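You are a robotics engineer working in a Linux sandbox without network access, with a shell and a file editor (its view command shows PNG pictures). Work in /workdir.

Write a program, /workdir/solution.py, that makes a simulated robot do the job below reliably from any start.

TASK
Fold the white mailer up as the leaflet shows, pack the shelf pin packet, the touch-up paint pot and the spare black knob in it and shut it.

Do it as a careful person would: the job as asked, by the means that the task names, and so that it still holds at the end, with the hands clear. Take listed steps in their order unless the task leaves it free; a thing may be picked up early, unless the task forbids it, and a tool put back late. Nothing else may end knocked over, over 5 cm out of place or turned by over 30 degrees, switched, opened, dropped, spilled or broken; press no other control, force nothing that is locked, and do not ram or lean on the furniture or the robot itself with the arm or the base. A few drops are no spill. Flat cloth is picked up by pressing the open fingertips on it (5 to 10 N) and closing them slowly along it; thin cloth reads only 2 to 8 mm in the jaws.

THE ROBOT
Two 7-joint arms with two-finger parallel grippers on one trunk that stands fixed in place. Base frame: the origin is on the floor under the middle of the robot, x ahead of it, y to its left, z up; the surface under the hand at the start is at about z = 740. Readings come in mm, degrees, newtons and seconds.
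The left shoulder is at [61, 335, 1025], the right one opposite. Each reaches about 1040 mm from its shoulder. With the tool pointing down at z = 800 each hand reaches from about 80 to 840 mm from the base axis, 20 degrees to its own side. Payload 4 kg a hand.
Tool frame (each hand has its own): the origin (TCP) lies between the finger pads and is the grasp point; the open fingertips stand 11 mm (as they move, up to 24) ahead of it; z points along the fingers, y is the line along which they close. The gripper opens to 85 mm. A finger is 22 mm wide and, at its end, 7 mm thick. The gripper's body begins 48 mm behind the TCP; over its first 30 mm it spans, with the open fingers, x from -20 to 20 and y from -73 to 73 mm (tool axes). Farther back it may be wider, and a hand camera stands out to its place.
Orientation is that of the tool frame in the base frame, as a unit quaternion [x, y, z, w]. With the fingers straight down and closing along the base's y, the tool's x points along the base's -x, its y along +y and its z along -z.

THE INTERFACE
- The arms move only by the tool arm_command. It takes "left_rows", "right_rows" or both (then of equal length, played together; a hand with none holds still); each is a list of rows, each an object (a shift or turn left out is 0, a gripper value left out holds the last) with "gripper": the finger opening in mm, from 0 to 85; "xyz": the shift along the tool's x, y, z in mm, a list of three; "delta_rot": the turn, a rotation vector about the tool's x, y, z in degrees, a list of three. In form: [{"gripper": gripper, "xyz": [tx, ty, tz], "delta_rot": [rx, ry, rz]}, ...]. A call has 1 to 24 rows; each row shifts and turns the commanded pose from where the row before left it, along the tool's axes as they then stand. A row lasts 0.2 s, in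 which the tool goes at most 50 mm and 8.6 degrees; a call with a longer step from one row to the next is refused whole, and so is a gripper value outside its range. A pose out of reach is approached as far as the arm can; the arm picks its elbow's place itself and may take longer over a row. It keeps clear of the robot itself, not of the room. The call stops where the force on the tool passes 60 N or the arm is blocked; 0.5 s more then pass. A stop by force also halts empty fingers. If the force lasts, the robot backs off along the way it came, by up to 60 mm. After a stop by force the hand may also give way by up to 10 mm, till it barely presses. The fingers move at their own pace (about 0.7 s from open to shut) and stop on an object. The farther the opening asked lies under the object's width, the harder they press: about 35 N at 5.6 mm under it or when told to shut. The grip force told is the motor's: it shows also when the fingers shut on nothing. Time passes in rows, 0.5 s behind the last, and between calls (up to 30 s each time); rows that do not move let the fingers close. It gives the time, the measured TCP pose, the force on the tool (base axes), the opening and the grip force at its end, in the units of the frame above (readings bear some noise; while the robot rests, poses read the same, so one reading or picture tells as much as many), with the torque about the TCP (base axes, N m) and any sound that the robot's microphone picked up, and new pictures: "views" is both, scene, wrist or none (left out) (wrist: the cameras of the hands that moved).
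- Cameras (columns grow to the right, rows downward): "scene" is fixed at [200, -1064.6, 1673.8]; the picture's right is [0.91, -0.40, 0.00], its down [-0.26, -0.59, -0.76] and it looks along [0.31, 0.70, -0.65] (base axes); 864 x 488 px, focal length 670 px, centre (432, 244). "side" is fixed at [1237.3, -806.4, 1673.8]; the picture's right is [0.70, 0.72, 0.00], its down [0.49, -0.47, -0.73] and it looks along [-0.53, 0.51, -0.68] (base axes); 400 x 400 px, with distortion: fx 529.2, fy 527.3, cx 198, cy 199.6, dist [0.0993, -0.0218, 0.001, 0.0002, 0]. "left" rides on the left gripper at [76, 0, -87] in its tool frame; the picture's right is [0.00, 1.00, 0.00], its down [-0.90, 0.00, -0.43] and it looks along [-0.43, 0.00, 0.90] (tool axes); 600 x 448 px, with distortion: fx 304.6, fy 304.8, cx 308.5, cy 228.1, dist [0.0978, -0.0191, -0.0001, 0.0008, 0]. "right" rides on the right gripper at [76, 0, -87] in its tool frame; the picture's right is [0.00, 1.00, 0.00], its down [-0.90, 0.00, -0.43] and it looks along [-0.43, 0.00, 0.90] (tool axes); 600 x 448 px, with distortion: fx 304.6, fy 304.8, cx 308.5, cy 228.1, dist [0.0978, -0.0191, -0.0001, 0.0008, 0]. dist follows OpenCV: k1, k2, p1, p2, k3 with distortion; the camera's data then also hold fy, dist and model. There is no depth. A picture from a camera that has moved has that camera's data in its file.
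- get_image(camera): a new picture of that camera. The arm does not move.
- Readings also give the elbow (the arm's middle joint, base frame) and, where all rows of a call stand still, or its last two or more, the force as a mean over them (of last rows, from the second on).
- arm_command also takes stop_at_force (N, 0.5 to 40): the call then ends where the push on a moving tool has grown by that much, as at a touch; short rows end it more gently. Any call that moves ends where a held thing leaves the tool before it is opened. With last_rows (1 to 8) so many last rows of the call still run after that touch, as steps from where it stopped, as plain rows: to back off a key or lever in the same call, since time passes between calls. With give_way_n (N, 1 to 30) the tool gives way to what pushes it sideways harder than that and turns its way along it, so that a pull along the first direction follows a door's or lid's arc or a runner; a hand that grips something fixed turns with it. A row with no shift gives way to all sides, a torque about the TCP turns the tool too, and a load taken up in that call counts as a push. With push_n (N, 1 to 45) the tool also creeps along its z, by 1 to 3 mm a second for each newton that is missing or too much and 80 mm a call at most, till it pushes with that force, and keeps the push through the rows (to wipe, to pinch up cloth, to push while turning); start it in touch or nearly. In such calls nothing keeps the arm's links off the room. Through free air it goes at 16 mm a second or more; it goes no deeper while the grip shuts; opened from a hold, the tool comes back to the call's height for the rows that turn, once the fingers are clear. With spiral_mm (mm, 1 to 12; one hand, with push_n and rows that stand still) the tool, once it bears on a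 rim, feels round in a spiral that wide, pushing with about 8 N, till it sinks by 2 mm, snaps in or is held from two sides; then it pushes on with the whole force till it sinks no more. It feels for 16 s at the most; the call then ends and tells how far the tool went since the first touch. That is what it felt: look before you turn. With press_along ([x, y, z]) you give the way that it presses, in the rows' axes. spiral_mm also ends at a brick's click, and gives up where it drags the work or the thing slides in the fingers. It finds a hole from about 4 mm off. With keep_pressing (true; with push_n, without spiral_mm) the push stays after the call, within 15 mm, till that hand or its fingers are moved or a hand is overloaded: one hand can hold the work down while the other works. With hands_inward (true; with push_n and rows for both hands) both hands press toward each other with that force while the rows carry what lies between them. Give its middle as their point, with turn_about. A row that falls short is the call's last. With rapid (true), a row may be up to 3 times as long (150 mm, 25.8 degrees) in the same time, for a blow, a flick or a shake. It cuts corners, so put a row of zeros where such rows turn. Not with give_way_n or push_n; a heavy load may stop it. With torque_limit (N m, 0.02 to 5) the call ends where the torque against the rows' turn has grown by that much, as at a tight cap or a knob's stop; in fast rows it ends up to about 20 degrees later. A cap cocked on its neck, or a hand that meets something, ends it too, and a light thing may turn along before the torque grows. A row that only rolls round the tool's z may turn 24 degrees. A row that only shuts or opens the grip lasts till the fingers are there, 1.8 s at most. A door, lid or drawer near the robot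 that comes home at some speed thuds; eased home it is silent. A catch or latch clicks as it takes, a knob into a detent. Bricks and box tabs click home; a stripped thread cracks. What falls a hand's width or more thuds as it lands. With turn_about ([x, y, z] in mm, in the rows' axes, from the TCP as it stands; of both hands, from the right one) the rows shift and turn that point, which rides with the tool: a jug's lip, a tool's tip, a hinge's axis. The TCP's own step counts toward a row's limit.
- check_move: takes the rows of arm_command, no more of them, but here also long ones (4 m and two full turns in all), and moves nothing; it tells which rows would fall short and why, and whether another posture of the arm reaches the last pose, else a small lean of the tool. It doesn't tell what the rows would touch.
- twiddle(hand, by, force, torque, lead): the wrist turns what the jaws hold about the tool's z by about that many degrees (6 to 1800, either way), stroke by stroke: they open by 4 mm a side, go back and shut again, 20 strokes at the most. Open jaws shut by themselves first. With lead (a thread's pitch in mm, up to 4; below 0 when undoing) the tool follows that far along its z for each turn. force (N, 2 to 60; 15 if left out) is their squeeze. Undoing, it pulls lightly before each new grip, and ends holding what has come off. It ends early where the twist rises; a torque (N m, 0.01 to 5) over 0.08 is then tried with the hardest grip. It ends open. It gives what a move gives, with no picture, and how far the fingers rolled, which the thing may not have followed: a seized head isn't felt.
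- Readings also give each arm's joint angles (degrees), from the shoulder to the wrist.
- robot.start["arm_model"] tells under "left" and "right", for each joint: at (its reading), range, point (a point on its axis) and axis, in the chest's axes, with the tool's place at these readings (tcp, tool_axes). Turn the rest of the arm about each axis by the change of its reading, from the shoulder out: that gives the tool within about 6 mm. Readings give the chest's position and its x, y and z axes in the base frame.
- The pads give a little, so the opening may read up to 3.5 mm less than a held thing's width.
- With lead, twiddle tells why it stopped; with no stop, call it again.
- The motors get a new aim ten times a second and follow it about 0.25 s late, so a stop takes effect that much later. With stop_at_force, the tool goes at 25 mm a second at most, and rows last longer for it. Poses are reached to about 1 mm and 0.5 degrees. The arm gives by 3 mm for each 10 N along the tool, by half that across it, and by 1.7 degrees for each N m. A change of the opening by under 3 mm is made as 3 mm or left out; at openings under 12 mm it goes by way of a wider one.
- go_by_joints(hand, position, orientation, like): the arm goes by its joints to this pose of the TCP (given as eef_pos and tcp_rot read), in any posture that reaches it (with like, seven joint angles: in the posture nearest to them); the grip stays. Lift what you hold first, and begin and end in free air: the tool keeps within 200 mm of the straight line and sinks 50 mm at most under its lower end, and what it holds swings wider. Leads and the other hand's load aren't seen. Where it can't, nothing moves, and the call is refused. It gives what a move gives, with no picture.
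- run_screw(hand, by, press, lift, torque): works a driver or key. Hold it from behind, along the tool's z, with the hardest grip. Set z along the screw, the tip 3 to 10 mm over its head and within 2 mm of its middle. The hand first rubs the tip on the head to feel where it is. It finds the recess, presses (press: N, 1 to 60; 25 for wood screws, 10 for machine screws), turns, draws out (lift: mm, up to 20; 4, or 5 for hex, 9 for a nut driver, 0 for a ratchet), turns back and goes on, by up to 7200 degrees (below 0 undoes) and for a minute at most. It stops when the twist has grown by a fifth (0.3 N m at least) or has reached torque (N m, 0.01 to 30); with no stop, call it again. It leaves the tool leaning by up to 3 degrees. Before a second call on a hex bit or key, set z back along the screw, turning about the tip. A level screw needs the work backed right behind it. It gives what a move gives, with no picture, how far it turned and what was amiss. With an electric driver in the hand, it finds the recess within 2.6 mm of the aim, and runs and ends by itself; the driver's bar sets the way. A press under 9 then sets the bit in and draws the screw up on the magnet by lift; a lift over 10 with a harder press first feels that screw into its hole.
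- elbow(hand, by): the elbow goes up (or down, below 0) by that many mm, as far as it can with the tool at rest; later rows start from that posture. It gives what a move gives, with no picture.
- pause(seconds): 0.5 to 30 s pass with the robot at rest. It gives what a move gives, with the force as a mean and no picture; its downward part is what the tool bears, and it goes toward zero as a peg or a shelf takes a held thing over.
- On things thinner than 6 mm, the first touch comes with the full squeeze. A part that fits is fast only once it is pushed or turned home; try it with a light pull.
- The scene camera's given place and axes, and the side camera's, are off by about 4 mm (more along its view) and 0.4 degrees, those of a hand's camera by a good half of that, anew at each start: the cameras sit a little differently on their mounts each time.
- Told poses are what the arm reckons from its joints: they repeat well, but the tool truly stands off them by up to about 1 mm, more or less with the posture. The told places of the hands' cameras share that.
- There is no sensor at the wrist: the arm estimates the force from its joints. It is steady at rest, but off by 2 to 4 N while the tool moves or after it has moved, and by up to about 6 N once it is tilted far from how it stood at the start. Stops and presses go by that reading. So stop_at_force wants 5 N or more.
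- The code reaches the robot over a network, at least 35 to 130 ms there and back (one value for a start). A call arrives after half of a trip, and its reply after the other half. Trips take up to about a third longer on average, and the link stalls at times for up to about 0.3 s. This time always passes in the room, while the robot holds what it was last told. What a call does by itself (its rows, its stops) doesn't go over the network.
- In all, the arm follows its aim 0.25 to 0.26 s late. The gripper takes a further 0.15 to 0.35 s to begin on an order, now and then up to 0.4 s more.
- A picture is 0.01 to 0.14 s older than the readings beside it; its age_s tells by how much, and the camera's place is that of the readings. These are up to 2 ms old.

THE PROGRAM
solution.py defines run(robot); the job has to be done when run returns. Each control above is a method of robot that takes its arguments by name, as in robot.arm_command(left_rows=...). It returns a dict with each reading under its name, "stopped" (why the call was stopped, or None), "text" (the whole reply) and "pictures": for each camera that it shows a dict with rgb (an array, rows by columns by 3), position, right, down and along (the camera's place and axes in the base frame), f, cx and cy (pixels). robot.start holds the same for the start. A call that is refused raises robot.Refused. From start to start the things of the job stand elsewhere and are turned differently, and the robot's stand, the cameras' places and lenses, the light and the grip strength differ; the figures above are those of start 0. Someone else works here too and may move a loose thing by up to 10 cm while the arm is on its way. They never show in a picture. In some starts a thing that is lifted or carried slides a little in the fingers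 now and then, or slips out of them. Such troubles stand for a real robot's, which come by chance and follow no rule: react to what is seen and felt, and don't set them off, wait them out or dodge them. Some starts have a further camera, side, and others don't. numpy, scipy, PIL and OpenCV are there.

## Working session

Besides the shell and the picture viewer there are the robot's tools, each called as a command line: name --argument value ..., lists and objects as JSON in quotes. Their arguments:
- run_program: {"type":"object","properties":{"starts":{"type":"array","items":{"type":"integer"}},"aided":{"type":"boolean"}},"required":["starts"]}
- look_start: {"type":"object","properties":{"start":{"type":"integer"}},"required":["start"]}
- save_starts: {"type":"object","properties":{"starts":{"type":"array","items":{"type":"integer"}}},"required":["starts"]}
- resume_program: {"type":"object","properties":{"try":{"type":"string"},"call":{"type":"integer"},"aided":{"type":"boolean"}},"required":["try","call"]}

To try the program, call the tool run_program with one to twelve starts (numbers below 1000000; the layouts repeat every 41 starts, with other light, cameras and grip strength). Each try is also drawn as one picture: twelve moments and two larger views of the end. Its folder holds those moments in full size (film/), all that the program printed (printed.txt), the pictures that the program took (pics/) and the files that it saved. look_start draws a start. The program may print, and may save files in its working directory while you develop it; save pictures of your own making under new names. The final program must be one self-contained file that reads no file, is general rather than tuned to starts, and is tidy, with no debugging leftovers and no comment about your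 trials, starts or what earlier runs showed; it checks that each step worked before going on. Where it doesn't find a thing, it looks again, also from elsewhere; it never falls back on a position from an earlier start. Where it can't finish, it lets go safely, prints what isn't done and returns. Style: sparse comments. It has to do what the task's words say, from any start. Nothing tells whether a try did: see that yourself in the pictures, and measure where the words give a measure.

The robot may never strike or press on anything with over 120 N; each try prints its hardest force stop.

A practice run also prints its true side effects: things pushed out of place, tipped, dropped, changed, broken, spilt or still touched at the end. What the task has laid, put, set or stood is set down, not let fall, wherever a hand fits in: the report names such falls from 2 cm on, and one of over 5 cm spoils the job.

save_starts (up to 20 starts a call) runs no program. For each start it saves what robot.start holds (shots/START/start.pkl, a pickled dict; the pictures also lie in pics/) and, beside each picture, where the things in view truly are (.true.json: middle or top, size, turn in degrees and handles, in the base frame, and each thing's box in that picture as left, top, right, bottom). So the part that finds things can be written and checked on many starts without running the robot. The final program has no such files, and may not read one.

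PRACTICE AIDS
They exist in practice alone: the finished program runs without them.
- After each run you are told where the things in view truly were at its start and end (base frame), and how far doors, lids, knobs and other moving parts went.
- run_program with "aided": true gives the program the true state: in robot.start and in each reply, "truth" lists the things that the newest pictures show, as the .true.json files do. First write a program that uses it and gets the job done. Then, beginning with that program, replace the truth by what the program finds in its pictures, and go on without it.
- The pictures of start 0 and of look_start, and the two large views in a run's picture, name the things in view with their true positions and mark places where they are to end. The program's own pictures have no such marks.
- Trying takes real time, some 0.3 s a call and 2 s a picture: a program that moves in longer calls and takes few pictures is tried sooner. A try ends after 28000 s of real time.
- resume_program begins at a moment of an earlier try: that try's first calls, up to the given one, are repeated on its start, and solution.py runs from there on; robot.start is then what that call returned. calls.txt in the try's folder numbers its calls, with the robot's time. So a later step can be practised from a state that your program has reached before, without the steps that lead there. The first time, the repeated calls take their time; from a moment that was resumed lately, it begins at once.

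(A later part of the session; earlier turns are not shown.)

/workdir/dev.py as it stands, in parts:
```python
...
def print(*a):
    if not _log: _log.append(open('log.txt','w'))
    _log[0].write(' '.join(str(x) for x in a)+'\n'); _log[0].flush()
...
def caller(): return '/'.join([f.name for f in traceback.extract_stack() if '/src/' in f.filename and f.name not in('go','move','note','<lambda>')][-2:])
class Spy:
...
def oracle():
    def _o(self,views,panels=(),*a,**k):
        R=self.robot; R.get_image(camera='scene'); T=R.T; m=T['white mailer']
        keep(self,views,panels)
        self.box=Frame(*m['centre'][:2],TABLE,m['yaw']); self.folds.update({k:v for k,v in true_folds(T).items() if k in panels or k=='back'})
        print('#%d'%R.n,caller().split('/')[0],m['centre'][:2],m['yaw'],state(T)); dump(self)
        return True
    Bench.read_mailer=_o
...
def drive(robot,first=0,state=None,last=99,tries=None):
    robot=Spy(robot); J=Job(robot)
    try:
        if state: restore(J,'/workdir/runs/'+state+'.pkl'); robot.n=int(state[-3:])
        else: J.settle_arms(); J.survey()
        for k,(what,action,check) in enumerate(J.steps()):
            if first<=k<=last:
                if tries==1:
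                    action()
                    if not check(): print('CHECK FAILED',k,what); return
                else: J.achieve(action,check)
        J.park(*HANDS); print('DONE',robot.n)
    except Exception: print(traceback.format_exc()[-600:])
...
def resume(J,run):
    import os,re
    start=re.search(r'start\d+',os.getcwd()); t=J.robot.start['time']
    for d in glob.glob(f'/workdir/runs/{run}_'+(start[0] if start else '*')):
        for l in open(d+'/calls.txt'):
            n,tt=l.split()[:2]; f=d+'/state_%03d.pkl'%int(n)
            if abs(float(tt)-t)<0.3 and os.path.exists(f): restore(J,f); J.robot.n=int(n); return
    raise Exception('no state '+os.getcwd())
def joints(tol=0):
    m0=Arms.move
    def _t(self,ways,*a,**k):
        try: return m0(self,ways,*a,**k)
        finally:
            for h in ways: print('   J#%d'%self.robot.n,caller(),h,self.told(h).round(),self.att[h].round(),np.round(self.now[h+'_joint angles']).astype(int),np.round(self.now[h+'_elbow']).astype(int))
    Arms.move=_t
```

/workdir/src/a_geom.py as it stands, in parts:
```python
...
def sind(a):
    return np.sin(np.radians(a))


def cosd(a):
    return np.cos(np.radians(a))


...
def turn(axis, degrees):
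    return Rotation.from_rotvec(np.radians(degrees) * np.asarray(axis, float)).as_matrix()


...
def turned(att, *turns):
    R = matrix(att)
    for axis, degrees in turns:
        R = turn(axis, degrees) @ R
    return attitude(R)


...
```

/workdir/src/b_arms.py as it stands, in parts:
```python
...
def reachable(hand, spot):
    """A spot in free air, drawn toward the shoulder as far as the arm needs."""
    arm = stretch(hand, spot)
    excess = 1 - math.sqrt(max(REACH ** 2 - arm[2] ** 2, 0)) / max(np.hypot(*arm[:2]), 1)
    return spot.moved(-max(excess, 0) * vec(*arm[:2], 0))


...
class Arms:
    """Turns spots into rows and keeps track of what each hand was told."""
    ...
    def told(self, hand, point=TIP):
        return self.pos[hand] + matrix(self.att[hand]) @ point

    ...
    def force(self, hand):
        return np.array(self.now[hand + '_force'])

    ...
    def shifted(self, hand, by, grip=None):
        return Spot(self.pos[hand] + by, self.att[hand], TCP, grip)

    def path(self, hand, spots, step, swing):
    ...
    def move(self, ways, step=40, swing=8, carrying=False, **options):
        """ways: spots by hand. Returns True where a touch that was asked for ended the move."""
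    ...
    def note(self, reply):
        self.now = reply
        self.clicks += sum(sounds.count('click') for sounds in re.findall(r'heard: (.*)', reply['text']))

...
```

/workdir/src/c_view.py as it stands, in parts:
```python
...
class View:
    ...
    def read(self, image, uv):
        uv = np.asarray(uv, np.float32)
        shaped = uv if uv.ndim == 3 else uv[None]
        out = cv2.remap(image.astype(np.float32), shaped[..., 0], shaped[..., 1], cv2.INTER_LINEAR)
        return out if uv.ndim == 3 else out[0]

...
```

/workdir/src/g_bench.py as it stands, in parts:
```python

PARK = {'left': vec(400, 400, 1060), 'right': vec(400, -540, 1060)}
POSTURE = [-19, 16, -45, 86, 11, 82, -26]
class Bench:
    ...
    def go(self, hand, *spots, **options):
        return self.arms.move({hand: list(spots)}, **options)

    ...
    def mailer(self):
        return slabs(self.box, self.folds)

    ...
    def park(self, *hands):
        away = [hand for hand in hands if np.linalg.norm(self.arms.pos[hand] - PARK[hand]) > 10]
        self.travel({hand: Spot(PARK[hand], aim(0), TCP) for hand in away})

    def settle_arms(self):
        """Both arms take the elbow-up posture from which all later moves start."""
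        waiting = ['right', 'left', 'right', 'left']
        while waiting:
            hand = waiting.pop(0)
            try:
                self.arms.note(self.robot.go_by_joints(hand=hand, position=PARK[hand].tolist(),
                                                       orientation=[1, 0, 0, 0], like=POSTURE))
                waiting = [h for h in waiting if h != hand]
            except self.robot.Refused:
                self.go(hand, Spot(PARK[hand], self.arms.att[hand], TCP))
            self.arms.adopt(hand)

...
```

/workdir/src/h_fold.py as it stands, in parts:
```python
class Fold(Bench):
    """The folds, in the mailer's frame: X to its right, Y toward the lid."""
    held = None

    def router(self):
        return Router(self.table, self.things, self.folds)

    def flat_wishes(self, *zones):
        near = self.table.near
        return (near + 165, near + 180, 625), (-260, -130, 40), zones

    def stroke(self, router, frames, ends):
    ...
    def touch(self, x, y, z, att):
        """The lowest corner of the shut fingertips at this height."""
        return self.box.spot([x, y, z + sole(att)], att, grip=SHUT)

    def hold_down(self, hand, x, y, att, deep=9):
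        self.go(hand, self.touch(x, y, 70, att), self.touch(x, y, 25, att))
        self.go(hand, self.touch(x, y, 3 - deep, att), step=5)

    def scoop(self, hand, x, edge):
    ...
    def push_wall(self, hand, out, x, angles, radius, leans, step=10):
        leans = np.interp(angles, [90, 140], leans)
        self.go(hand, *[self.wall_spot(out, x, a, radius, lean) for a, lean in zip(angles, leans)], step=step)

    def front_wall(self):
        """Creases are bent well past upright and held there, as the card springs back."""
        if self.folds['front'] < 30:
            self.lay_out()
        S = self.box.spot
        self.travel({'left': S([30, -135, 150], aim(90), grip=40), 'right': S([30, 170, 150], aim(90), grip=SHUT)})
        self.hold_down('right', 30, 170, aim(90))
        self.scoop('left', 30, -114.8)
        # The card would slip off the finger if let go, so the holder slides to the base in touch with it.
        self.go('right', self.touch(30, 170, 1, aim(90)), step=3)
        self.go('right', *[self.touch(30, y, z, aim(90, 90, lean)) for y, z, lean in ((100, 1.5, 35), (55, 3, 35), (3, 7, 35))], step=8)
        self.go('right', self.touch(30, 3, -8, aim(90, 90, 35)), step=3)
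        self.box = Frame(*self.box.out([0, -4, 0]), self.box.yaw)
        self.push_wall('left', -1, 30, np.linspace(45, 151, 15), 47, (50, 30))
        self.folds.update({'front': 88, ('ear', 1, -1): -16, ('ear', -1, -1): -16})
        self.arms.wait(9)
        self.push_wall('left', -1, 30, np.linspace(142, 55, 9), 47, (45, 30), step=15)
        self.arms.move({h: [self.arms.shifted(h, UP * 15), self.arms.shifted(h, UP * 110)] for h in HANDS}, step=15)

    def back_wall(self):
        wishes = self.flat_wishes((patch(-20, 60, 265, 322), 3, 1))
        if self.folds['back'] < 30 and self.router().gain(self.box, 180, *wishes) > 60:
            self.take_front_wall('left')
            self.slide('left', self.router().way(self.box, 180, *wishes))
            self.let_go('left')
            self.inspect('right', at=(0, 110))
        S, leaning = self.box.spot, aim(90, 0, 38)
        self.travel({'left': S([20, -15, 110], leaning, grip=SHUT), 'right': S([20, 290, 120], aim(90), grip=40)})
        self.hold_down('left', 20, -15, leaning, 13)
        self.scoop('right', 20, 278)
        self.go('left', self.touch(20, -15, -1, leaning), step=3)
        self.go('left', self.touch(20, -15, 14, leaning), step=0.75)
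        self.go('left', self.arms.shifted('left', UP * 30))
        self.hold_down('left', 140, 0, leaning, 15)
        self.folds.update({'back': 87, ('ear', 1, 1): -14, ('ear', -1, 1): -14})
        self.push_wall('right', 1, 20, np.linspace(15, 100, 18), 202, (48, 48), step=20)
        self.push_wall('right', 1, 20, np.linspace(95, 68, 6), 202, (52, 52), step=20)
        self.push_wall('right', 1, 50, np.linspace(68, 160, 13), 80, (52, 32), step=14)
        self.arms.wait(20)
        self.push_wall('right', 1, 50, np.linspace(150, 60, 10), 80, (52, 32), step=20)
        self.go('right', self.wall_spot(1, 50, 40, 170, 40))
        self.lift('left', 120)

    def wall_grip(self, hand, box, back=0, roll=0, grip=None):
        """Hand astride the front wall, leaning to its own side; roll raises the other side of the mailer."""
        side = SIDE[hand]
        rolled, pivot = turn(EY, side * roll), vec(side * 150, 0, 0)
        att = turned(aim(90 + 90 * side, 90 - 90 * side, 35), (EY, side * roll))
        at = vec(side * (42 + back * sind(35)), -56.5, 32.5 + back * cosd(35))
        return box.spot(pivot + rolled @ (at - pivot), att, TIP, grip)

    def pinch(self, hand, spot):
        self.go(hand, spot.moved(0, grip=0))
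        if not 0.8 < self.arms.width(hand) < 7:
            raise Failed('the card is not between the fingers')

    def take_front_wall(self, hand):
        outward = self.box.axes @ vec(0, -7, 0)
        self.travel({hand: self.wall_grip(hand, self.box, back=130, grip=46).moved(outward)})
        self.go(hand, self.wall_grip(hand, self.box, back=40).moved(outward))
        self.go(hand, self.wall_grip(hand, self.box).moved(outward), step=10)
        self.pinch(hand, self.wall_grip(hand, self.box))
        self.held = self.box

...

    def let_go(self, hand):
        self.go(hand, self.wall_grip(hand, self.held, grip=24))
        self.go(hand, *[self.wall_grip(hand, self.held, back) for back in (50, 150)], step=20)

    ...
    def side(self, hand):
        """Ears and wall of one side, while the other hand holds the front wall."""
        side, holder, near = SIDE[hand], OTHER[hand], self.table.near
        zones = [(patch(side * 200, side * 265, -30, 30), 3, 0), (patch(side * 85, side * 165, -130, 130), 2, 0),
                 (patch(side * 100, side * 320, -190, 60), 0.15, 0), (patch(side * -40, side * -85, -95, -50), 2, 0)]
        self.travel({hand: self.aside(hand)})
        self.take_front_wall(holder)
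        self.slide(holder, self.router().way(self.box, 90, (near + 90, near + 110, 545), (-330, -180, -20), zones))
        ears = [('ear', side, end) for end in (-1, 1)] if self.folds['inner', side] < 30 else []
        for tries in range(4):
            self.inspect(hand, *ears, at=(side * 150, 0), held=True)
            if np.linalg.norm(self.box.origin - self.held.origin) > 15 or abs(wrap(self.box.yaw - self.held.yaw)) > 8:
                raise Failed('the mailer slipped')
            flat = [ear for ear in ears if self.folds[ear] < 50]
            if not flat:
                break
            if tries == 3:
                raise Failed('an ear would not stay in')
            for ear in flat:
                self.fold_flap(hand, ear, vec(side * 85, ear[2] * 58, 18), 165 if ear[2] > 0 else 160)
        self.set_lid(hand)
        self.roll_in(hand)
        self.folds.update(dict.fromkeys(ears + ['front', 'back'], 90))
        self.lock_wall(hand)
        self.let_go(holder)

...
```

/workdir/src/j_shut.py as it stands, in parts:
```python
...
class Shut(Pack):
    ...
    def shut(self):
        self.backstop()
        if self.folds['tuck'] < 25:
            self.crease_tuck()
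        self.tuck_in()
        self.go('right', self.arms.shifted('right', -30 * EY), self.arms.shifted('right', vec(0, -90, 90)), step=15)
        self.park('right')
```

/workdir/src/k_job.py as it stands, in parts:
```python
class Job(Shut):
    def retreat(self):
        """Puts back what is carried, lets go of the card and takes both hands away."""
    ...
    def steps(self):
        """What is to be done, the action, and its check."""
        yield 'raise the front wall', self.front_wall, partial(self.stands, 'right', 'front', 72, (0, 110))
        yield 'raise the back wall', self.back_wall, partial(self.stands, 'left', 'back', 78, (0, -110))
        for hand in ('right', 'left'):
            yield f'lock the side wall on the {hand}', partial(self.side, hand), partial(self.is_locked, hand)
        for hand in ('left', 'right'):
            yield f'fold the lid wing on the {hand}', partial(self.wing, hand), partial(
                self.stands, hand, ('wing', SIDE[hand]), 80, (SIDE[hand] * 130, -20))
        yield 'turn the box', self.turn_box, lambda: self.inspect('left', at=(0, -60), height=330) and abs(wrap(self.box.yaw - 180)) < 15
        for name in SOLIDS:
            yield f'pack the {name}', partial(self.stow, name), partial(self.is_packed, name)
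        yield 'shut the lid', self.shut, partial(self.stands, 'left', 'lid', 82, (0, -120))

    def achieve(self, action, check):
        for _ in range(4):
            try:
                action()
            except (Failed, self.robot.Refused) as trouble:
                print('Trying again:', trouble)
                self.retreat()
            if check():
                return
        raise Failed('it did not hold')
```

```bash
cd /workdir; cat > solution.py <<'E'
import sys; sys.path.insert(0,'/workdir'); import dev
from dev import *
def run(robot):
    dev.oracle(); dev.joints(); R=dev.Spy(robot); J=dev.Job(R); dev.resume(J,'075')
    A=J.arms
    for h in HANDS:
        J.go(h,A.shifted(h,UP*70))
        t=A.now['time']
        try:
            r=R.go_by_joints(hand=h,position=PARK[h].tolist(),orientation=[1,0,0,0],like=POSTURE)
            A.note(r); print(h,r['time']-t,r[h+'_joint angles'],r['text'][:300].split('\n')[0])
        except R.Refused as e: print(h,'refused',e)
E
```

```text
(no output)
```

resume_program --try "075_start7" --call 155 --aided true

```text
start 7: the program ran to its end; ended at 414 s after 4 calls; force stops 0; side effects: none; picture: runs/076_start7/film.png
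truly, at the start (base frame, mm): white mailer middle [517.0, -157.0, 741.0], turned -66.0 degrees; shelf pin packet middle [599.0, 99.0, 750.0], turned -136.0 degrees; white mailer inside top [521.0, -156.0, 743.0], turned -66.0 degrees; touch-up paint pot middle [482.0, 98.0, 755.0], turned -117.0 degrees; spare black knob middle [714.0, 56.0, 752.0], turned -31.0 degrees; white mailer right wall top middle [578.0, -295.0, 741.0], turned to 0.0 degrees (shut 90.0, open 0.0); white mailer right inner wall middle [591.0, -325.0, 741.0], turned to 0.0 degrees (shut 90.0, open 0.0); white mailer right outer wall middle [565.0, -265.0, 741.0], turned to -0.0 degrees (shut 90.0, open 0.0); white mailer right front ear middle [484.0, -292.0, 741.0], turned to -0.0 degrees (shut 90.0, open 0.0); white mailer right back ear middle [639.0, -224.0, 741.0], turned to 0.0 degrees (shut 90.0, open 0.0); white mailer front wall middle [439.0, -192.0, 741.0], turned to 0.0 degrees (shut 90.0, open 0.0); white mailer left inner wall middle [444.0, 10.0, 741.0], turned to 0.0 degrees (shut 90.0, open 0.0); white mailer left back ear middle [551.0, -23.0, 741.0], turned to 0.0 degrees (shut 90.0, open 0.0); white mailer left wall top middle [457.0, -19.0, 741.0], turned to 0.0 degrees (shut 90.0, open 0.0); white mailer back wall middle [596.0, -123.0, 741.0], turned to -0.0 degrees (shut 90.0, open 0.0); white mailer left lid wing middle [635.0, 2.0, 741.0], turned to 0.0 degrees (shut 90.0, open 0.0)
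truly, at the end (base frame, mm): white mailer middle [504.0, -162.0, 741.0], turned 90.0 degrees; shelf pin packet middle [599.0, 99.0, 750.0], turned -136.0 degrees; white mailer inside top [500.0, -162.0, 743.0], turned 90.0 degrees; touch-up paint pot middle [482.0, 98.0, 755.0], turned -117.0 degrees; spare black knob middle [714.0, 56.0, 752.0], turned -31.0 degrees; white mailer left lid wing middle [446.0, -261.0, 856.0], turned to -2.9 degrees (shut 90.0, open 0.0); green cloth middle [576.0, -649.0, 741.0], its own corners [[415.0, -839.0, 741.0], [720.0, -837.0, 741.0], [727.0, -472.0, 741.0], [421.0, -474.0, 741.0]], 100% lying open; white mailer tuck flap middle [448.0, -162.0, 936.0], turned to 0.9 degrees (shut 90.0, open 0.0); white mailer left wall top middle [505.0, -248.0, 800.0], turned to 91.2 degrees (shut 90.0, open 0.0); white mailer left back ear middle [472.0, -248.0, 770.0], turned to 89.5 degrees (shut 90.0, open 0.0); white mailer left outer wall middle [505.0, -251.0, 771.0], turned to 89.5 degrees (shut 90.0, open 0.0); white mailer left inner wall middle [505.0, -244.0, 771.0], turned to 88.1 degrees (shut 90.0, open 0.0); white mailer lid middle [447.0, -162.0, 855.0], turned to 2.4 degrees (shut 90.0, open 0.0); white mailer left front ear middle [536.0, -247.0, 770.0], turned to 89.5 degrees (shut 90.0, open 0.0)
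truly, parts that move: white mailer right wall top turns from 90 (shut) to 0 (open) degrees: 0 at the start, -0.1 to 1.9 on the way, 1.2 at the end; white mailer right inner wall turns from 90 (shut) to 0 (open) degrees: 0 at the start, 0 to 1.6 on the way, 1.5 at the end; white mailer right outer wall turns from 90 (shut) to 0 (open) degrees: -0 at the start, -0 to 4.6 on the way, 0.8 at the end; white mailer right front ear turns from 90 (shut) to 0 (open) degrees: -0 at the start, -21.8 to -0 on the way, -21.6 at the end; white mailer right back ear turns from 90 (shut) to 0 (open) degrees: 0 at the start, -36.3 to 0 on the way, -36 at the end; white mailer front wall turns from 90 (shut) to 0 (open) degrees: 0 at the start, 0 to 91.3 on the way, 90.1 at the end; white mailer left inner wall turns from 90 (shut) to 0 (open) degrees: 0 at the start, 0 to 108.7 on the way, 88.1 at the end; white mailer left back ear turns from 90 (shut) to 0 (open) degrees: 0 at the start, -36.2 to 157.6 on the way, 89.5 at the end
```

```bash
cd /workdir; ./L | cut -c1-400
```

```text
   J#156  left [ 430.  236. 1091.] [360. -10.   0.] [  48   10   53   87  162  -88 -175] [ 118  277 1438]
left 13.0 [-44.6, 8.1, -37.8, 97.0, 5.3, 76.5, 6.0] time: 408.8
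   J#158  right [ 399. -293. 1078.] [ -0.  -0. -20.] [ -91   24 -126  109   32   70  -42] [  41 -494 1412]
right 4.199999999999989 [-66.4, 18.2, -47.1, 88.4, 13.5, 79.2, 18.1] time: 413.9
```

```bash
cd /workdir; python - <<'E'
import re
def sub(f,a,b):
    s=open(f).read(); assert s.count(a)==1,(f,a,s.count(a)); open(f,'w').write(s.replace(a,b))
g='src/g_bench.py'
sub(g,"PARK = {'left': vec(400, 400, 1060), 'right': vec(400, -540, 1060)}","PARK = {'left': vec(430, 400, 1090), 'right': vec(430, -540, 1090)}")
sub(g,'''        """Both arms take the elbow-up posture from which all later moves start."""
        waiting =''','''        """Both arms rise and take the elbow-up posture from which each step starts."""
        low = [hand for hand in HANDS if self.arms.pos[hand][2] < TABLE + 300]
        self.arms.move({hand: [reachable(hand, self.arms.shifted(hand, UP * (TABLE + 330 - self.arms.pos[hand][2])))] for hand in low})
        waiting =''')
h='src/h_fold.py'
sub(h,'''    def hold_down(self, hand, x, y, att, deep=9):
        self.go(hand, self.touch(x, y, 70, att), self.touch(x, y, 25, att))
        self.go(hand, self.touch(x, y, 3 - deep, att), step=5)
''','''    def bear(self, hand, force):
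        """Lowers a fingertip from just over the card till it presses about this hard."""
        free = self.arms.force(hand)[2]
        for most in (9, 5, 4, 4, 3, 3):
            missing = force - (self.arms.force(hand)[2] - free)
            if missing < 4:
                return
            self.go(hand, self.arms.shifted(hand, -UP * min(0.3 * missing + 1, most)), step=3)

    def hold_down(self, hand, x, y, att):
        self.go(hand, self.touch(x, y, 70, att), self.touch(x, y, 25, att))
        self.go(hand, self.touch(x, y, 6, att), step=5)
        self.bear(hand, 25)
''')
sub(h,"self.go('right', self.touch(30, 3, -8, aim(90, 90, 35)), step=3)","self.bear('right', 22)")
sub(h,"self.hold_down('left', 20, -15, leaning, 13)","self.hold_down('left', 20, -15, leaning)")
sub(h,"self.hold_down('left', 140, 0, leaning, 15)","self.hold_down('left', 140, 0, leaning)")
sub(h,'''        self.push_wall('right', 1, 50, np.linspace(68, 160, 13), 80, (52, 32), step=14)
''','''        self.push_wall('right', 1, 50, np.linspace(68, 146, 11), 80, (52, 32), step=14)
        free = self.arms.force('right')[2]
        for angle in range(150, 167, 4):
            self.push_wall('right', 1, 50, [angle], 80, (52, 32))
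            if self.arms.force('right')[2] > free + 10:
                break
''')
sub(h,'''    def wall_grip(self, hand, box, back=0, roll=0, grip=None):
        """Hand astride the front wall, leaning to its own side; roll raises the other side of the mailer."""
        side = SIDE[hand]
        rolled, pivot = turn(EY, side * roll), vec(side * 150, 0, 0)
        att = turned(aim(90 + 90 * side, 90 - 90 * side, 35), (EY, side * roll))
        at = vec(side * (42 + back * sind(35)), -56.5, 32.5 + back * cosd(35))
''','''    def wall_grip(self, hand, box, back=0, roll=0, grip=None):
        """Hand astride the front wall, leaning to its own side; roll raises the other side of the mailer."""
        side = SIDE[hand]
        rolled, pivot = turn(EY, side * roll), vec(side * 150, 0, 0)
        att = turned(aim(90 + 90 * side, 90 - 90 * side, self.lean), (EY, side * roll))
        at = vec(side * (42 + back * sind(self.lean)), -56.5, 32.5 + back * cosd(self.lean))
''')
sub(h,"    held = None\n","    held, lean = None, 0\n")
sub(h,"        outward = self.box.axes @ vec(0, -7, 0)\n","        outward, self.lean = self.box.axes @ vec(0, -7, 0), 0\n")
sub(h,'''    def let_go(self, hand):
''','''    def lean_away(self, hand):
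        """Takes the wall anew, out of the other hand's way. Turning the mailer at this lean would flip the wrist."""
        self.go(hand, self.wall_grip(hand, self.held, grip=22))
        self.lean = 35
        self.go(hand, self.wall_grip(hand, self.held))
        self.pinch(hand, self.wall_grip(hand, self.held))

    def let_go(self, hand):
''')
sub(h,'''(-330, -180, -20), zones))
''','''(-330, -180, -20), zones))
        self.lean_away(holder)
''')
k='src/k_job.py'
sub(k,'''                self.retreat()
            if check():''','''                self.retreat()
            self.settle_arms()
            if check():''')
sub(k,'''step=15)
        self.park(*HANDS)
''','''step=15)
''')
sub(k,"'front', 72","'front', 68")
sub('dev.py',"                    action()\n","                    action(); J.settle_arms()\n")
sub('src/i_pack.py',"        self.park('right')\n","")
sub('src/j_shut.py',"        self.park('right')\n","")
E
cat >> dev.py <<'E'
_bear=Fold.bear
def _b(self,hand,force):
    z=self.arms.told(hand)[2]; f=self.arms.force(hand)[2]; _bear(self,hand,force)
    if VERBOSE: print('   bear',hand,'%.0f mm %.0f -> %.0f N'%(z-self.arms.told(hand)[2],f,self.arms.force(hand)[2]))
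Fold.bear=_b; VERBOSE=0
def watch():
    m0=Arms.move; was={}
    def _t(self,ways,*a,**k):
        try: return m0(self,ways,*a,**k)
        finally:
            for h in ways:
                j=np.array(self.now[h+'_joint angles']); bad=j[5]<12 or abs(j[[0,2,4]]).max()>150 or abs(j[6])>170 or j[1]>115 or j[3]>141 or self.now[h+'_elbow'][2]<900
                if bad and not was.get(h): print('   J#%d'%self.robot.n,caller(),h,self.told(h).round(),self.att[h].round(),np.round(j).astype(int))
                was[h]=bad
    Arms.move=_t
E
cat > solution.py <<'E'
import sys; sys.path.insert(0,'/workdir'); import dev
def run(robot):
    dev.oracle(); dev.watch(); dev.VERBOSE=1; dev.drive(robot,tries=1)
E
./R -c "import dev"
```

```text
(no output)
```

run_program --starts '[12,3,7]' --aided true

```text
start 12: the program ran to its end; ended at 960 s after 413 calls; force stops 0; side effects: none; picture: runs/077_start12/film.png
truly, at the start (base frame, mm): white mailer middle [473.0, -111.0, 741.0], turned -79.0 degrees; shelf pin packet middle [476.0, 164.0, 750.0], turned 8.0 degrees; white mailer inside top [477.0, -110.0, 743.0], turned -79.0 degrees; touch-up paint pot middle [380.0, 191.0, 755.0], turned -66.0 degrees; spare black knob middle [709.0, 188.0, 752.0], turned -57.0 degrees; white mailer right outer wall middle [495.0, -227.0, 741.0], turned to -0.0 degrees (shut 90.0, open 0.0); white mailer right wall top middle [501.0, -259.0, 741.0], turned to 0.0 degrees (shut 90.0, open 0.0); white mailer right inner wall middle [507.0, -291.0, 741.0], turned to 0.0 degrees (shut 90.0, open 0.0); white mailer right back ear middle [576.0, -203.0, 741.0], turned to 0.0 degrees (shut 90.0, open 0.0); white mailer right front ear middle [410.0, -234.0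, 741.0], turned to -0.0 degrees (shut 90.0, open 0.0); white mailer back wall middle [558.0, -95.0, 741.0], turned to -0.0 degrees (shut 90.0, open 0.0); white mailer front wall middle [389.0, -127.0, 741.0], turned to 0.0 degrees (shut 90.0, open 0.0); white mailer left inner wall middle [439.0, 69.0, 741.0], turned to 0.0 degrees (shut 90.0, open 0.0); white mailer right lid wing middle [659.0, -176.0, 741.0], turned to 0.0 degrees (shut 90.0, open 0.0); white mailer left wall top middle [445.0, 37.0, 741.0], turned to 0.0 degrees (shut 90.0, open 0.0); white mailer left back ear middle [536.0, 13.0, 741.0], turned to 0.0 degrees (shut 90.0, open 0.0)
truly, at the end (base frame, mm): white mailer middle [456.0, -76.0, 741.0], turned 180.0 degrees; shelf pin packet middle [456.0, -100.0, 753.0], turned 90.0 degrees; white mailer inside top [456.0, -80.0, 743.0], turned 180.0 degrees; touch-up paint pot middle [480.0, -56.0, 758.0], turned -66.0 degrees; spare black knob middle [427.0, -53.0, 755.0], turned 123.0 degrees; green cloth middle [526.0, -549.0, 741.0], its own corners [[365.0, -739.0, 741.0], [670.0, -738.0, 741.0], [676.0, -373.0, 741.0], [371.0, -374.0, 741.0]], 100% lying open; filler tub middle [455.0, -797.0, 761.0], turned -90.0 degrees; stain bottle middle [543.0, -797.0, 773.0], turned -90.0 degrees
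truly, parts that move: white mailer right outer wall turns from 90 (shut) to 0 (open) degrees: -0 at the start, -0.2 to 90.5 on the way, 89.5 at the end; white mailer right wall top turns from 90 (shut) to 0 (open) degrees: 0 at the start, -0.5 to 99 on the way, 88.8 at the end; white mailer right inner wall turns from 90 (shut) to 0 (open) degrees: 0 at the start, 0 to 109.1 on the way, 90.5 at the end; white mailer right back ear turns from 90 (shut) to 0 (open) degrees: 0 at the start, -27.8 to 163.6 on the way, 89.5 at the end; white mailer right front ear turns from 90 (shut) to 0 (open) degrees: -0 at the start, -44 to 155.4 on the way, 89.5 at the end; white mailer back wall turns from 90 (shut) to 0 (open) degrees: -0 at the start, -0 to 147.7 on the way, 90.9 at the end; white mailer front wall turns from 90 (shut) to 0 (open) degrees: 0 at the start, -0.3 to 150.7 on the way, 89.5 at the end; white mailer left inner wall turns from 90 (shut) to 0 (open) degrees: 0 at the start, -0.1 to 109.5 on the way, 96.7 at the end

start 3: the program ran to its end; ended at 302 s after 126 calls; force stops 0; side effects: spares box front is still touched; picture: runs/077_start3/film.png
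truly, at the start (base frame, mm): white mailer middle [547.0, -239.0, 742.0], turned -148.0 degrees; shelf pin packet middle [611.0, 51.0, 750.0], turned 30.0 degrees; white mailer inside top [549.0, -243.0, 743.0], turned -148.0 degrees; touch-up paint pot middle [421.0, 49.0, 755.0], turned -105.0 degrees; spare black knob middle [428.0, -17.0, 752.0], turned -32.0 degrees; white mailer right back ear middle [498.0, -369.0, 742.0], turned to -0.0 degrees (shut 90.0, open 0.0); white mailer right lid wing middle [553.0, -437.0, 743.0], turned to 0.2 degrees (shut 90.0, open 0.0); white mailer right wall top middle [418.0, -318.0, 742.0], turned to 0.0 degrees (shut 90.0, open 0.0); white mailer right outer wall middle [446.0, -301.0, 742.0], turned to -0.0 degrees (shut 90.0, open 0.0); white mailer right inner wall middle [391.0, -335.0, 742.0], turned to 0.0 degrees (shut 90.0, open 0.0); white mailer back wall middle [592.0, -313.0, 742.0], turned to 0.4 degrees (shut 90.0, open 0.0); white mailer lid middle [636.0, -385.0, 743.0], turned to 0.4 degrees (shut 90.0, open 0.0); white mailer right front ear middle [409.0, -225.0, 742.0], turned to -0.0 degrees (shut 90.0, open 0.0); white mailer tuck flap middle [678.0, -453.0, 744.0], turned to 0.0 degrees (shut 90.0, open 0.0); white mailer front wall middle [502.0, -166.0, 742.0], turned to 0.0 degrees (shut 90.0, open 0.0); white mailer left lid wing middle [721.0, -334.0, 743.0], turned to -0.0 degrees (shut 90.0, open 0.0)
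truly, at the end (base frame, mm): white mailer middle [533.0, -235.0, 743.0], turned 98.0 degrees; shelf pin packet middle [611.0, 51.0, 750.0], turned 30.0 degrees; white mailer inside top [529.0, -236.0, 744.0], turned 98.0 degrees; touch-up paint pot middle [421.0, 49.0, 755.0], turned -105.0 degrees; spare black knob middle [428.0, -17.0, 752.0], turned -32.0 degrees; white mailer front wall middle [588.0, -227.0, 772.0], turned to 90.1 degrees (shut 90.0, open 0.0); white mailer right front ear middle [582.0, -119.0, 770.0], turned to -21.3 degrees (shut 90.0, open 0.0); white mailer right outer wall middle [516.0, -118.0, 742.0], turned to 0.8 degrees (shut 90.0, open 0.0); white mailer back wall middle [474.0, -243.0, 772.0], turned to 85.1 degrees (shut 90.0, open 0.0); white mailer right wall top middle [512.0, -86.0, 742.0], turned to -0.8 degrees (shut 90.0, open 0.0); white mailer right back ear middle [453.0, -136.0, 769.0], turned to -14.3 degrees (shut 90.0, open 0.0); white mailer lid middle [467.0, -243.0, 856.0], turned to 1.1 degrees (shut 90.0, open 0.0); white mailer right lid wing middle [454.0, -145.0, 856.0], turned to 1.0 degrees (shut 90.0, open 0.0); white mailer left front ear middle [612.0, -333.0, 772.0], turned to -21.3 degrees (shut 90.0, open 0.0); white mailer right inner wall middle [507.0, -54.0, 742.0], turned to 0.9 degrees (shut 90.0, open 0.0); white mailer left outer wall middle [549.0, -352.0, 744.0], turned to 0.2 degrees (shut 90.0, open 0.0)
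truly, parts that move: white mailer right back ear turns from 90 (shut) to 0 (open) degrees: -0 at the start, -29.8 to 0.2 on the way, -14.3 at the end; white mailer right lid wing turns from 90 (shut) to 0 (open) degrees: 0.2 at the start, 0.2 to 1.1 on the way, 1 at the end; white mailer right wall top turns from 90 (shut) to 0 (open) degrees: 0 at the start, -1 to 1.5 on the way, -0.8 at the end; white mailer right outer wall turns from 90 (shut) to 0 (open) degrees: -0 at the start, -0.5 to 1.6 on the way, 0.8 at the end; white mailer right inner wall turns from 90 (shut) to 0 (open) degrees: 0 at the start, -0.1 to 1.6 on the way, 0.9 at the end; white mailer back wall turns from 90 (shut) to 0 (open) degrees: 0.4 at the start, -0.1 to 148.6 on the way, 85.1 at the end; white mailer lid turns from 90 (shut) to 0 (open) degrees: 0.4 at the start, 0 to 12 on the way, 1.1 at the end; white mailer right front ear turns from 90 (shut) to 0 (open) degrees: -0 at the start, -42.2 to 0.7 on the way, -21.3 at the end

start 7: the program ran to its end; ended at 865 s after 378 calls; force stops 0; side effects: none; picture: runs/077_start7/film.png
truly, at the start (base frame, mm): white mailer middle [517.0, -157.0, 741.0], turned -66.0 degrees; shelf pin packet middle [599.0, 99.0, 750.0], turned -136.0 degrees; white mailer inside top [521.0, -156.0, 743.0], turned -66.0 degrees; touch-up paint pot middle [482.0, 98.0, 755.0], turned -117.0 degrees; spare black knob middle [714.0, 56.0, 752.0], turned -31.0 degrees; white mailer right wall top middle [578.0, -295.0, 741.0], turned to 0.0 degrees (shut 90.0, open 0.0); white mailer right inner wall middle [591.0, -325.0, 741.0], turned to 0.0 degrees (shut 90.0, open 0.0); white mailer right outer wall middle [565.0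, -265.0, 741.0], turned to -0.0 degrees (shut 90.0, open 0.0); white mailer right front ear middle [484.0, -292.0, 741.0], turned to -0.0 degrees (shut 90.0, open 0.0); white mailer right back ear middle [639.0, -224.0, 741.0], turned to 0.0 degrees (shut 90.0, open 0.0); white mailer front wall middle [439.0, -192.0, 741.0], turned to 0.0 degrees (shut 90.0, open 0.0); white mailer left inner wall middle [444.0, 10.0, 741.0], turned to 0.0 degrees (shut 90.0, open 0.0); white mailer left back ear middle [551.0, -23.0, 741.0], turned to 0.0 degrees (shut 90.0, open 0.0); white mailer left wall top middle [457.0, -19.0, 741.0], turned to 0.0 degrees (shut 90.0, open 0.0); white mailer back wall middle [596.0, -123.0, 741.0], turned to -0.0 degrees (shut 90.0, open 0.0); white mailer left lid wing middle [635.0, 2.0, 741.0], turned to 0.0 degrees (shut 90.0, open 0.0)
truly, at the end (base frame, mm): white mailer middle [506.0, -165.0, 741.0], turned 180.0 degrees; shelf pin packet middle [506.0, -189.0, 753.0], turned 180.0 degrees; white mailer inside top [506.0, -169.0, 743.0], turned 180.0 degrees; touch-up paint pot middle [527.0, -146.0, 758.0], turned -117.0 degrees; spare black knob middle [716.0, 57.0, 752.0], turned -34.0 degrees; white mailer left front ear middle [592.0, -133.0, 770.0], turned to 89.5 degrees (shut 90.0, open 0.0); white mailer left wall top middle [592.0, -165.0, 801.0], turned to 83.4 degrees (shut 90.0, open 0.0); white mailer left outer wall middle [595.0, -165.0, 771.0], turned to 89.6 degrees (shut 90.0, open 0.0); white mailer left inner wall middle [588.0, -165.0, 772.0], turned to 95.8 degrees (shut 90.0, open 0.0); white mailer front wall middle [507.0, -108.0, 771.0], turned to 89.9 degrees (shut 90.0, open 0.0); white mailer left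 back ear middle [591.0, -197.0, 770.0], turned to 89.5 degrees (shut 90.0, open 0.0); white mailer left lid wing middle [584.0, -199.0, 856.0], turned to 88.5 degrees (shut 90.0, open 0.0); green cloth middle [576.0, -649.0, 741.0], its own corners [[415.0, -839.0, 741.0], [720.0, -837.0, 741.0], [727.0, -472.0, 741.0], [421.0, -474.0, 741.0]], 100% lying open; white mailer back wall middle [506.0, -222.0, 771.0], turned to 89.4 degrees (shut 90.0, open 0.0); white mailer right front ear middle [421.0, -133.0, 770.0], turned to 89.5 degrees (shut 90.0, open 0.0); white mailer lid middle [506.0, -220.0, 855.0], turned to 2.5 degrees (shut 90.0, open 0.0)
truly, parts that move: white mailer right wall top turns from 90 (shut) to 0 (open) degrees: 0 at the start, -0.2 to 99 on the way, 92 at the end; white mailer right inner wall turns from 90 (shut) to 0 (open) degrees: 0 at the start, 0 to 108.9 on the way, 87.3 at the end; white mailer right outer wall turns from 90 (shut) to 0 (open) degrees: -0 at the start, -0.4 to 90.5 on the way, 89.5 at the end; white mailer right front ear turns from 90 (shut) to 0 (open) degrees: -0 at the start, -38.9 to 156.3 on the way, 89.5 at the end; white mailer right back ear turns from 90 (shut) to 0 (open) degrees: 0 at the start, -58.1 to 164.7 on the way, 89.5 at the end; white mailer front wall turns from 90 (shut) to 0 (open) degrees: 0 at the start, -0.1 to 149.5 on the way, 89.9 at the end; white mailer left inner wall turns from 90 (shut) to 0 (open) degrees: 0 at the start, 0 to 109.1 on the way, 95.8 at the end; white mailer left back ear turns from 90 (shut) to 0 (open) degrees: 0 at the start, -58.1 to 154.7 on the way, 89.5 at the end
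```

```bash
cd /workdir; ./LL | cut -c1-200
```

```text
== 077_start12
#16 survey near 332 475,-110,-79 q0.99 | err [ 1.9  0.9 -0.4] 
    {'shelf pin packet': array([476., 165.]), 'paint pot': array([381., 192.]), 'black knob': array([713., 192.])}
   J#17 drag/travel left [416. -44. 764.] [450. -21. -12.] [  32   39  -12  118    1    1 -131]
   J#20 lay_out/drag right [ 434. -188.  744.] [-90.  21. -12.] [-18  43 -32 132 -16  -6 -77]
#27 lay_out [493.0, -77.0] -137.0 
   J#28 drag/travel left [380. -62. 764.] [450. -21. -12.] [  41   38   -8  121    3   -2 -140]
   J#29 lay_out/drag right [ 524. -201.  744.] [-90.  21. -12.] [-17  45 -26 116 -14  10 -76]
#38 lay_out [493.0, -47.0] 177.0 
   bear right 13 mm 0 -> 23 N
   J#49 front_wall right [463. -48. 753.] [-93.  35.  -2.] [-14  53 -40 115 -10  11 -93]
   bear right 12 mm 9 -> 29 N
#64 stands [494.0, -34.0] 177.0 fw=89 Rfe=-22
   bear left 20 mm -0 -> 25 N
   J#74 back_wall/scoop right [ 460. -303.  749.] [-93.  45.  -2.] [-175  -70 -120  106  -78  102   -1]
   bear left 20 mm 1 -> 26 N
   J#87 back_wall/push_wall right [ 467. -173.  920.] [-93.  52.  -3.] [-158  -48 -116  111  -74  105  -22]
   J#92 back_wall/push_wall right [ 439. -136.  801.] [-93.  52.  -3.] [-162  -56 -133  121  -83   91   -8]
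#103 stands [497.0, -24.0] 178.0 bw=90 fw=86 lid=14 Rbe=-13
#117 side [456.0, -137.0] 90.0 bw=86 fw=90 Lfe=-22
   J#121 side/fold_flap right [ 489. -195.  758.] [-110.   39.  -14.] [-43  58 -46 122 -32   7 -62]
   J#126 side/fold_flap right [ 350. -257.  758.] [-110.   39.  -14.] [-66  60 -47 142 -53   1 -23]
#135 side [456.0, -137.0] 90.0 bw=75 Lbe=86 Lfe=90
   note #159 side/lock_wall ['heard: click, click']
#172 is_locked [454.0, -138.0] 89.0 bw=88 Lbe=90 Liw=97 Low=90 Lwt=83 lid=8
#185 side [453.0, -201.0] 90.0 
   J#189 side/fold_flap left [ 486. -143.  758.] [470. -39. -14.] [  11   59  -41  108  -24  -14 -108]
   J#193 fold_flap/travel left [347. -51. 858.] [470. -39. -14.] [  -1   39  -56  137  -26  -22 -118]
   J#198 side/fold_flap left [423. -93. 758.] [457. -42.  -5.] [   0   60  -46  116  -12   -9 -103]
#203 side [453.0, -201.0] 90.0 Rbe=96 Rfe=92
   J#205 side/set_lid left [388. -61. 902.] [448. -45.  -5.] [-13  41 -59 123 -20   4 -97]
   J#214 side/roll_in left [453.  -5. 758.] [360. -45.   0.] [-20  67 -54 113  33   8 -38]
   note #227 side/lock_wall ['heard: click, click']
#239 is_locked [452.0, -201.0] 91.0 Rbe=90 Riw=90 Row=90 Rwt=89
   J#245 fold_flap/travel left [344. -61. 968.] [471. -39. -15.] [  -7   15  -56  127  -35    7 -122]
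   J#250 wing/fold_flap left [ 421. -102.  868.] [458. -42.  -6.] [   0   43  -48  114  -19    5 -110]
#261 stands [454.0, -203.0] 90.0 lid=5 Rlidwing=92
#283 stands [458.0, -201.0] 91.0 Llidwing=93
#300 inspect [457.0, -140.0] -180.0 
#325 is_packed [457.0, -140.0] -180.0 
#349 is_packed [457.0, -140.0] -180.0 
#381 is_packed [457.0, -140.0] -180.0 
   J#388 shut/crease_tuck left [ 457. -123.  913.] [360. -80.   0.] [-25  92 -80 111  35   4 -28]
#412 stands [456.0, -76.0] 180.0 lid=92 tuck=88
DONE 413
== 077_start3
#16 survey near 332 547,-240,-149 q0.97 | err [-0.3 -1.4 -0.5] 
    {'shelf pin packet': array([610.,  50.]), 'paint pot': array([421.,  47.]), 'black knob': array([426., -17.])}
#26 lay_out [517.0, -164.0] -179.0 
   J#27 drag/travel left [ 440. -119.  764.] [450. -21. -12.] [  40   43   -9  104    4    9 -139]
#36 lay_out [524.0, -158.0] -180.0 
   bear right 16 mm -0 -> 24 N
   bear right 11 mm 7 -> 28 N
#68 stands [526.0, -145.0] -180.0 fw=89 Rfe=-21
#80 back_wall [520.0, -135.0] 180.0 
   bear left 20 mm 0 -> 26 N
   bear left 20 mm 2 -> 26 N
#119 stands [526.0, -125.0] -177.0 bw=88 Rbe=-14
   note #125 side/slide ['left REACH: row 23 (row 23: joint 4 at its end (1 is at the shoulder); short by 4.0 ']
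   note #126 side/slide ['left REACH: row 2 (row 2: joint 4 at its end (1 is at the shoulder); short by 4.0 mm']
carrying=True)
    ~~~~~~~^^^^^^^^^^^^^^^^^^^^^^^^^^^^^^^^^^^^^^^^^^^^^^^^^^^^^^^^^^^^^^^^^^^^^^^^^^^^^^
  File "/workdir/src/g_bench.py", line 17, in go
    return self.arms.move({hand: list(spots)}, **options)
           ~~~~~~~~~~~~~~^^^^^^^^^^^^^^^^^^^^^^^^^^^^^^^^
  File "/workdir/dev.py", line 143, in _t
    try: return m0(self,ways,*a,**k)
                ~~^^^^^^^^^^^^^^^^^^
  File "/workdir/dev.py", line 39, in _m
    r=_move(self,ways,*a,**k)
  File "/workdir/src/b_arms.py", line 125, in move
    raise Failed(f'out of reach of the {h} hand')
dev.Failed: out of reach of the left hand

== 077_start7
#16 survey near 380 516,-158,-66 q0.98 | err [-0.7 -1.  -0.4] 
    {'shelf pin packet': array([598.,  98.]), 'paint pot': array([482.,  96.]), 'black knob': array([716.,  56.])}
   J#20 lay_out/drag right [ 509. -273.  744.] [-90.  21. -12.] [-28  46 -29 117 -12  10 -69]
#27 lay_out [531.0, -150.0] -119.0 
   J#28 drag/travel left [ 419. -170.  764.] [450. -21. -12.] [  50   45   -4   99    0   12 -142]
   J#31 lay_out/drag right [ 412. -223.  744.] [-90.  21. -12.] [-28  43 -34 136 -18  -6 -69]
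#38 lay_out [547.0, -157.0] -165.0 
   J#40 lay_out/drag left [ 462. -132.  744.] [450. -21. -12.] [  40   47   -9   99    4   10 -139]
#48 lay_out [553.0, -142.0] 179.0 
   bear right 16 mm 2 -> 27 N
   bear right 14 mm 9 -> 31 N
#75 stands [555.0, -129.0] 179.0 fw=88 Rfe=-19
   bear left 24 mm 2 -> 26 N
   bear left 24 mm 2 -> 26 N
#116 stands [558.0, -124.0] 180.0 bw=95 fw=78 lid=5 Rbe=-32
#130 side [507.0, -162.0] 90.0 bw=91 fw=90 Lfe=-19
#148 side [507.0, -162.0] 90.0 bw=84 Lbe=91 Lfe=95
   note #172 side/lock_wall ['heard: click, click']
#185 is_locked [505.0, -162.0] 90.0 bw=88 Lfe=90 Liw=96 Llidwing=-3 Low=90 Lwt=83
#198 side [493.0, -268.0] 90.0 
   J#202 side/fold_flap left [ 526. -210.  758.] [470. -39. -14.] [  22   60  -31   92  -23   -3 -117]
   J#206 fold_flap/travel left [ 387. -118.  858.] [470. -39. -14.] [  16   37  -39  124  -11  -14 -138]
   J#211 side/fold_flap left [ 463. -160.  758.] [457. -42.  -5.] [  10   61  -41  102    3   -1 -124]
#216 side [493.0, -268.0] 90.0 Rbe=97 Rfe=92
   J#218 side/set_lid left [ 428. -128.  902.] [448. -45.  -5.] [  -1   44  -53  110   -1    8 -119]
   note #240 side/lock_wall ['heard: click, click']
#253 is_locked [492.0, -267.0] 90.0 lid=3 Rbe=90 Riw=87 Row=90 Rwt=92
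   J#259 fold_flap/travel left [ 387. -125.  968.] [470. -39. -14.] [  15   21  -38  115  -18   10 -140]
#275 stands [493.0, -267.0] 90.0 Rlidwing=96
#297 stands [489.0, -267.0] 90.0 Llidwing=88
#314 inspect [506.0, -165.0] 180.0 
#342 is_packed [506.0, -165.0] 180.0 
#367 is_packed [506.0, -165.0] 180.0 
^^^^^^^^^^^^^^^^^^^^^^^^^^^^^^^^^^^^^^^^^^^
  File "/workdir/src/g_bench.py", line 17, in go
    return self.arms.move({hand: list(spots)}, **options)
           ~~~~~~~~~~~~~~^^^^^^^^^^^^^^^^^^^^^^^^^^^^^^^^
  File "/workdir/dev.py", line 143, in _t
    try: return m0(self,ways,*a,**k)
                ~~^^^^^^^^^^^^^^^^^^
  File "/workdir/dev.py", line 39, in _m
    r=_move(self,ways,*a,**k)
  File "/workdir/src/b_arms.py", line 113, in move
    raise Failed(self.now['stopped'])
dev.Failed: stopped in row 5 (left hand): the held thing left the tool; the commanded pose is now the measured one
```

```bash
cd /workdir; ls runs | tail -4; tail -12 runs/077_start7/calls.txt | cut -c1-250; tail -5 runs/077_start3/calls.txt | cut -c1-250; ls runs/077_start7/pics | tail -5; grep -n "def bear" -A8 src/h_fold.py
```

```text
076_start7
077_start12
077_start3
077_start7
367 846.7 s get_image
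368 849.6 s arm_command
369 850.7 s pause
370 850.7 s get_image
371 856.1 s arm_command
372 857.4 s arm_command
373 858.5 s pause
374 858.6 s get_image
375 859.5 s arm_command
376 861.6 s arm_command
377 863.6 s arm_command
378 864.8 s arm_command
122 291.7 s arm_command
123 293.1 s arm_command
124 295.4 s arm_command
125 300.8 s arm_command
126 301.8 s arm_command
409_scene.png
412_left.json
412_left.png
416_left.json
416_left.png
62:    def bear(self, hand, force):
63-        """Lowers a fingertip from just over the card till it presses about this hard."""
64-        free = self.arms.force(hand)[2]
65-        for most in (9, 5, 4, 4, 3, 3):
66-            missing = force - (self.arms.force(hand)[2] - free)
67-            if missing < 4:
68-                return
69-            self.go(hand, self.arms.shifted(hand, -UP * min(0.3 * missing + 1, most)), step=3)
70-
```

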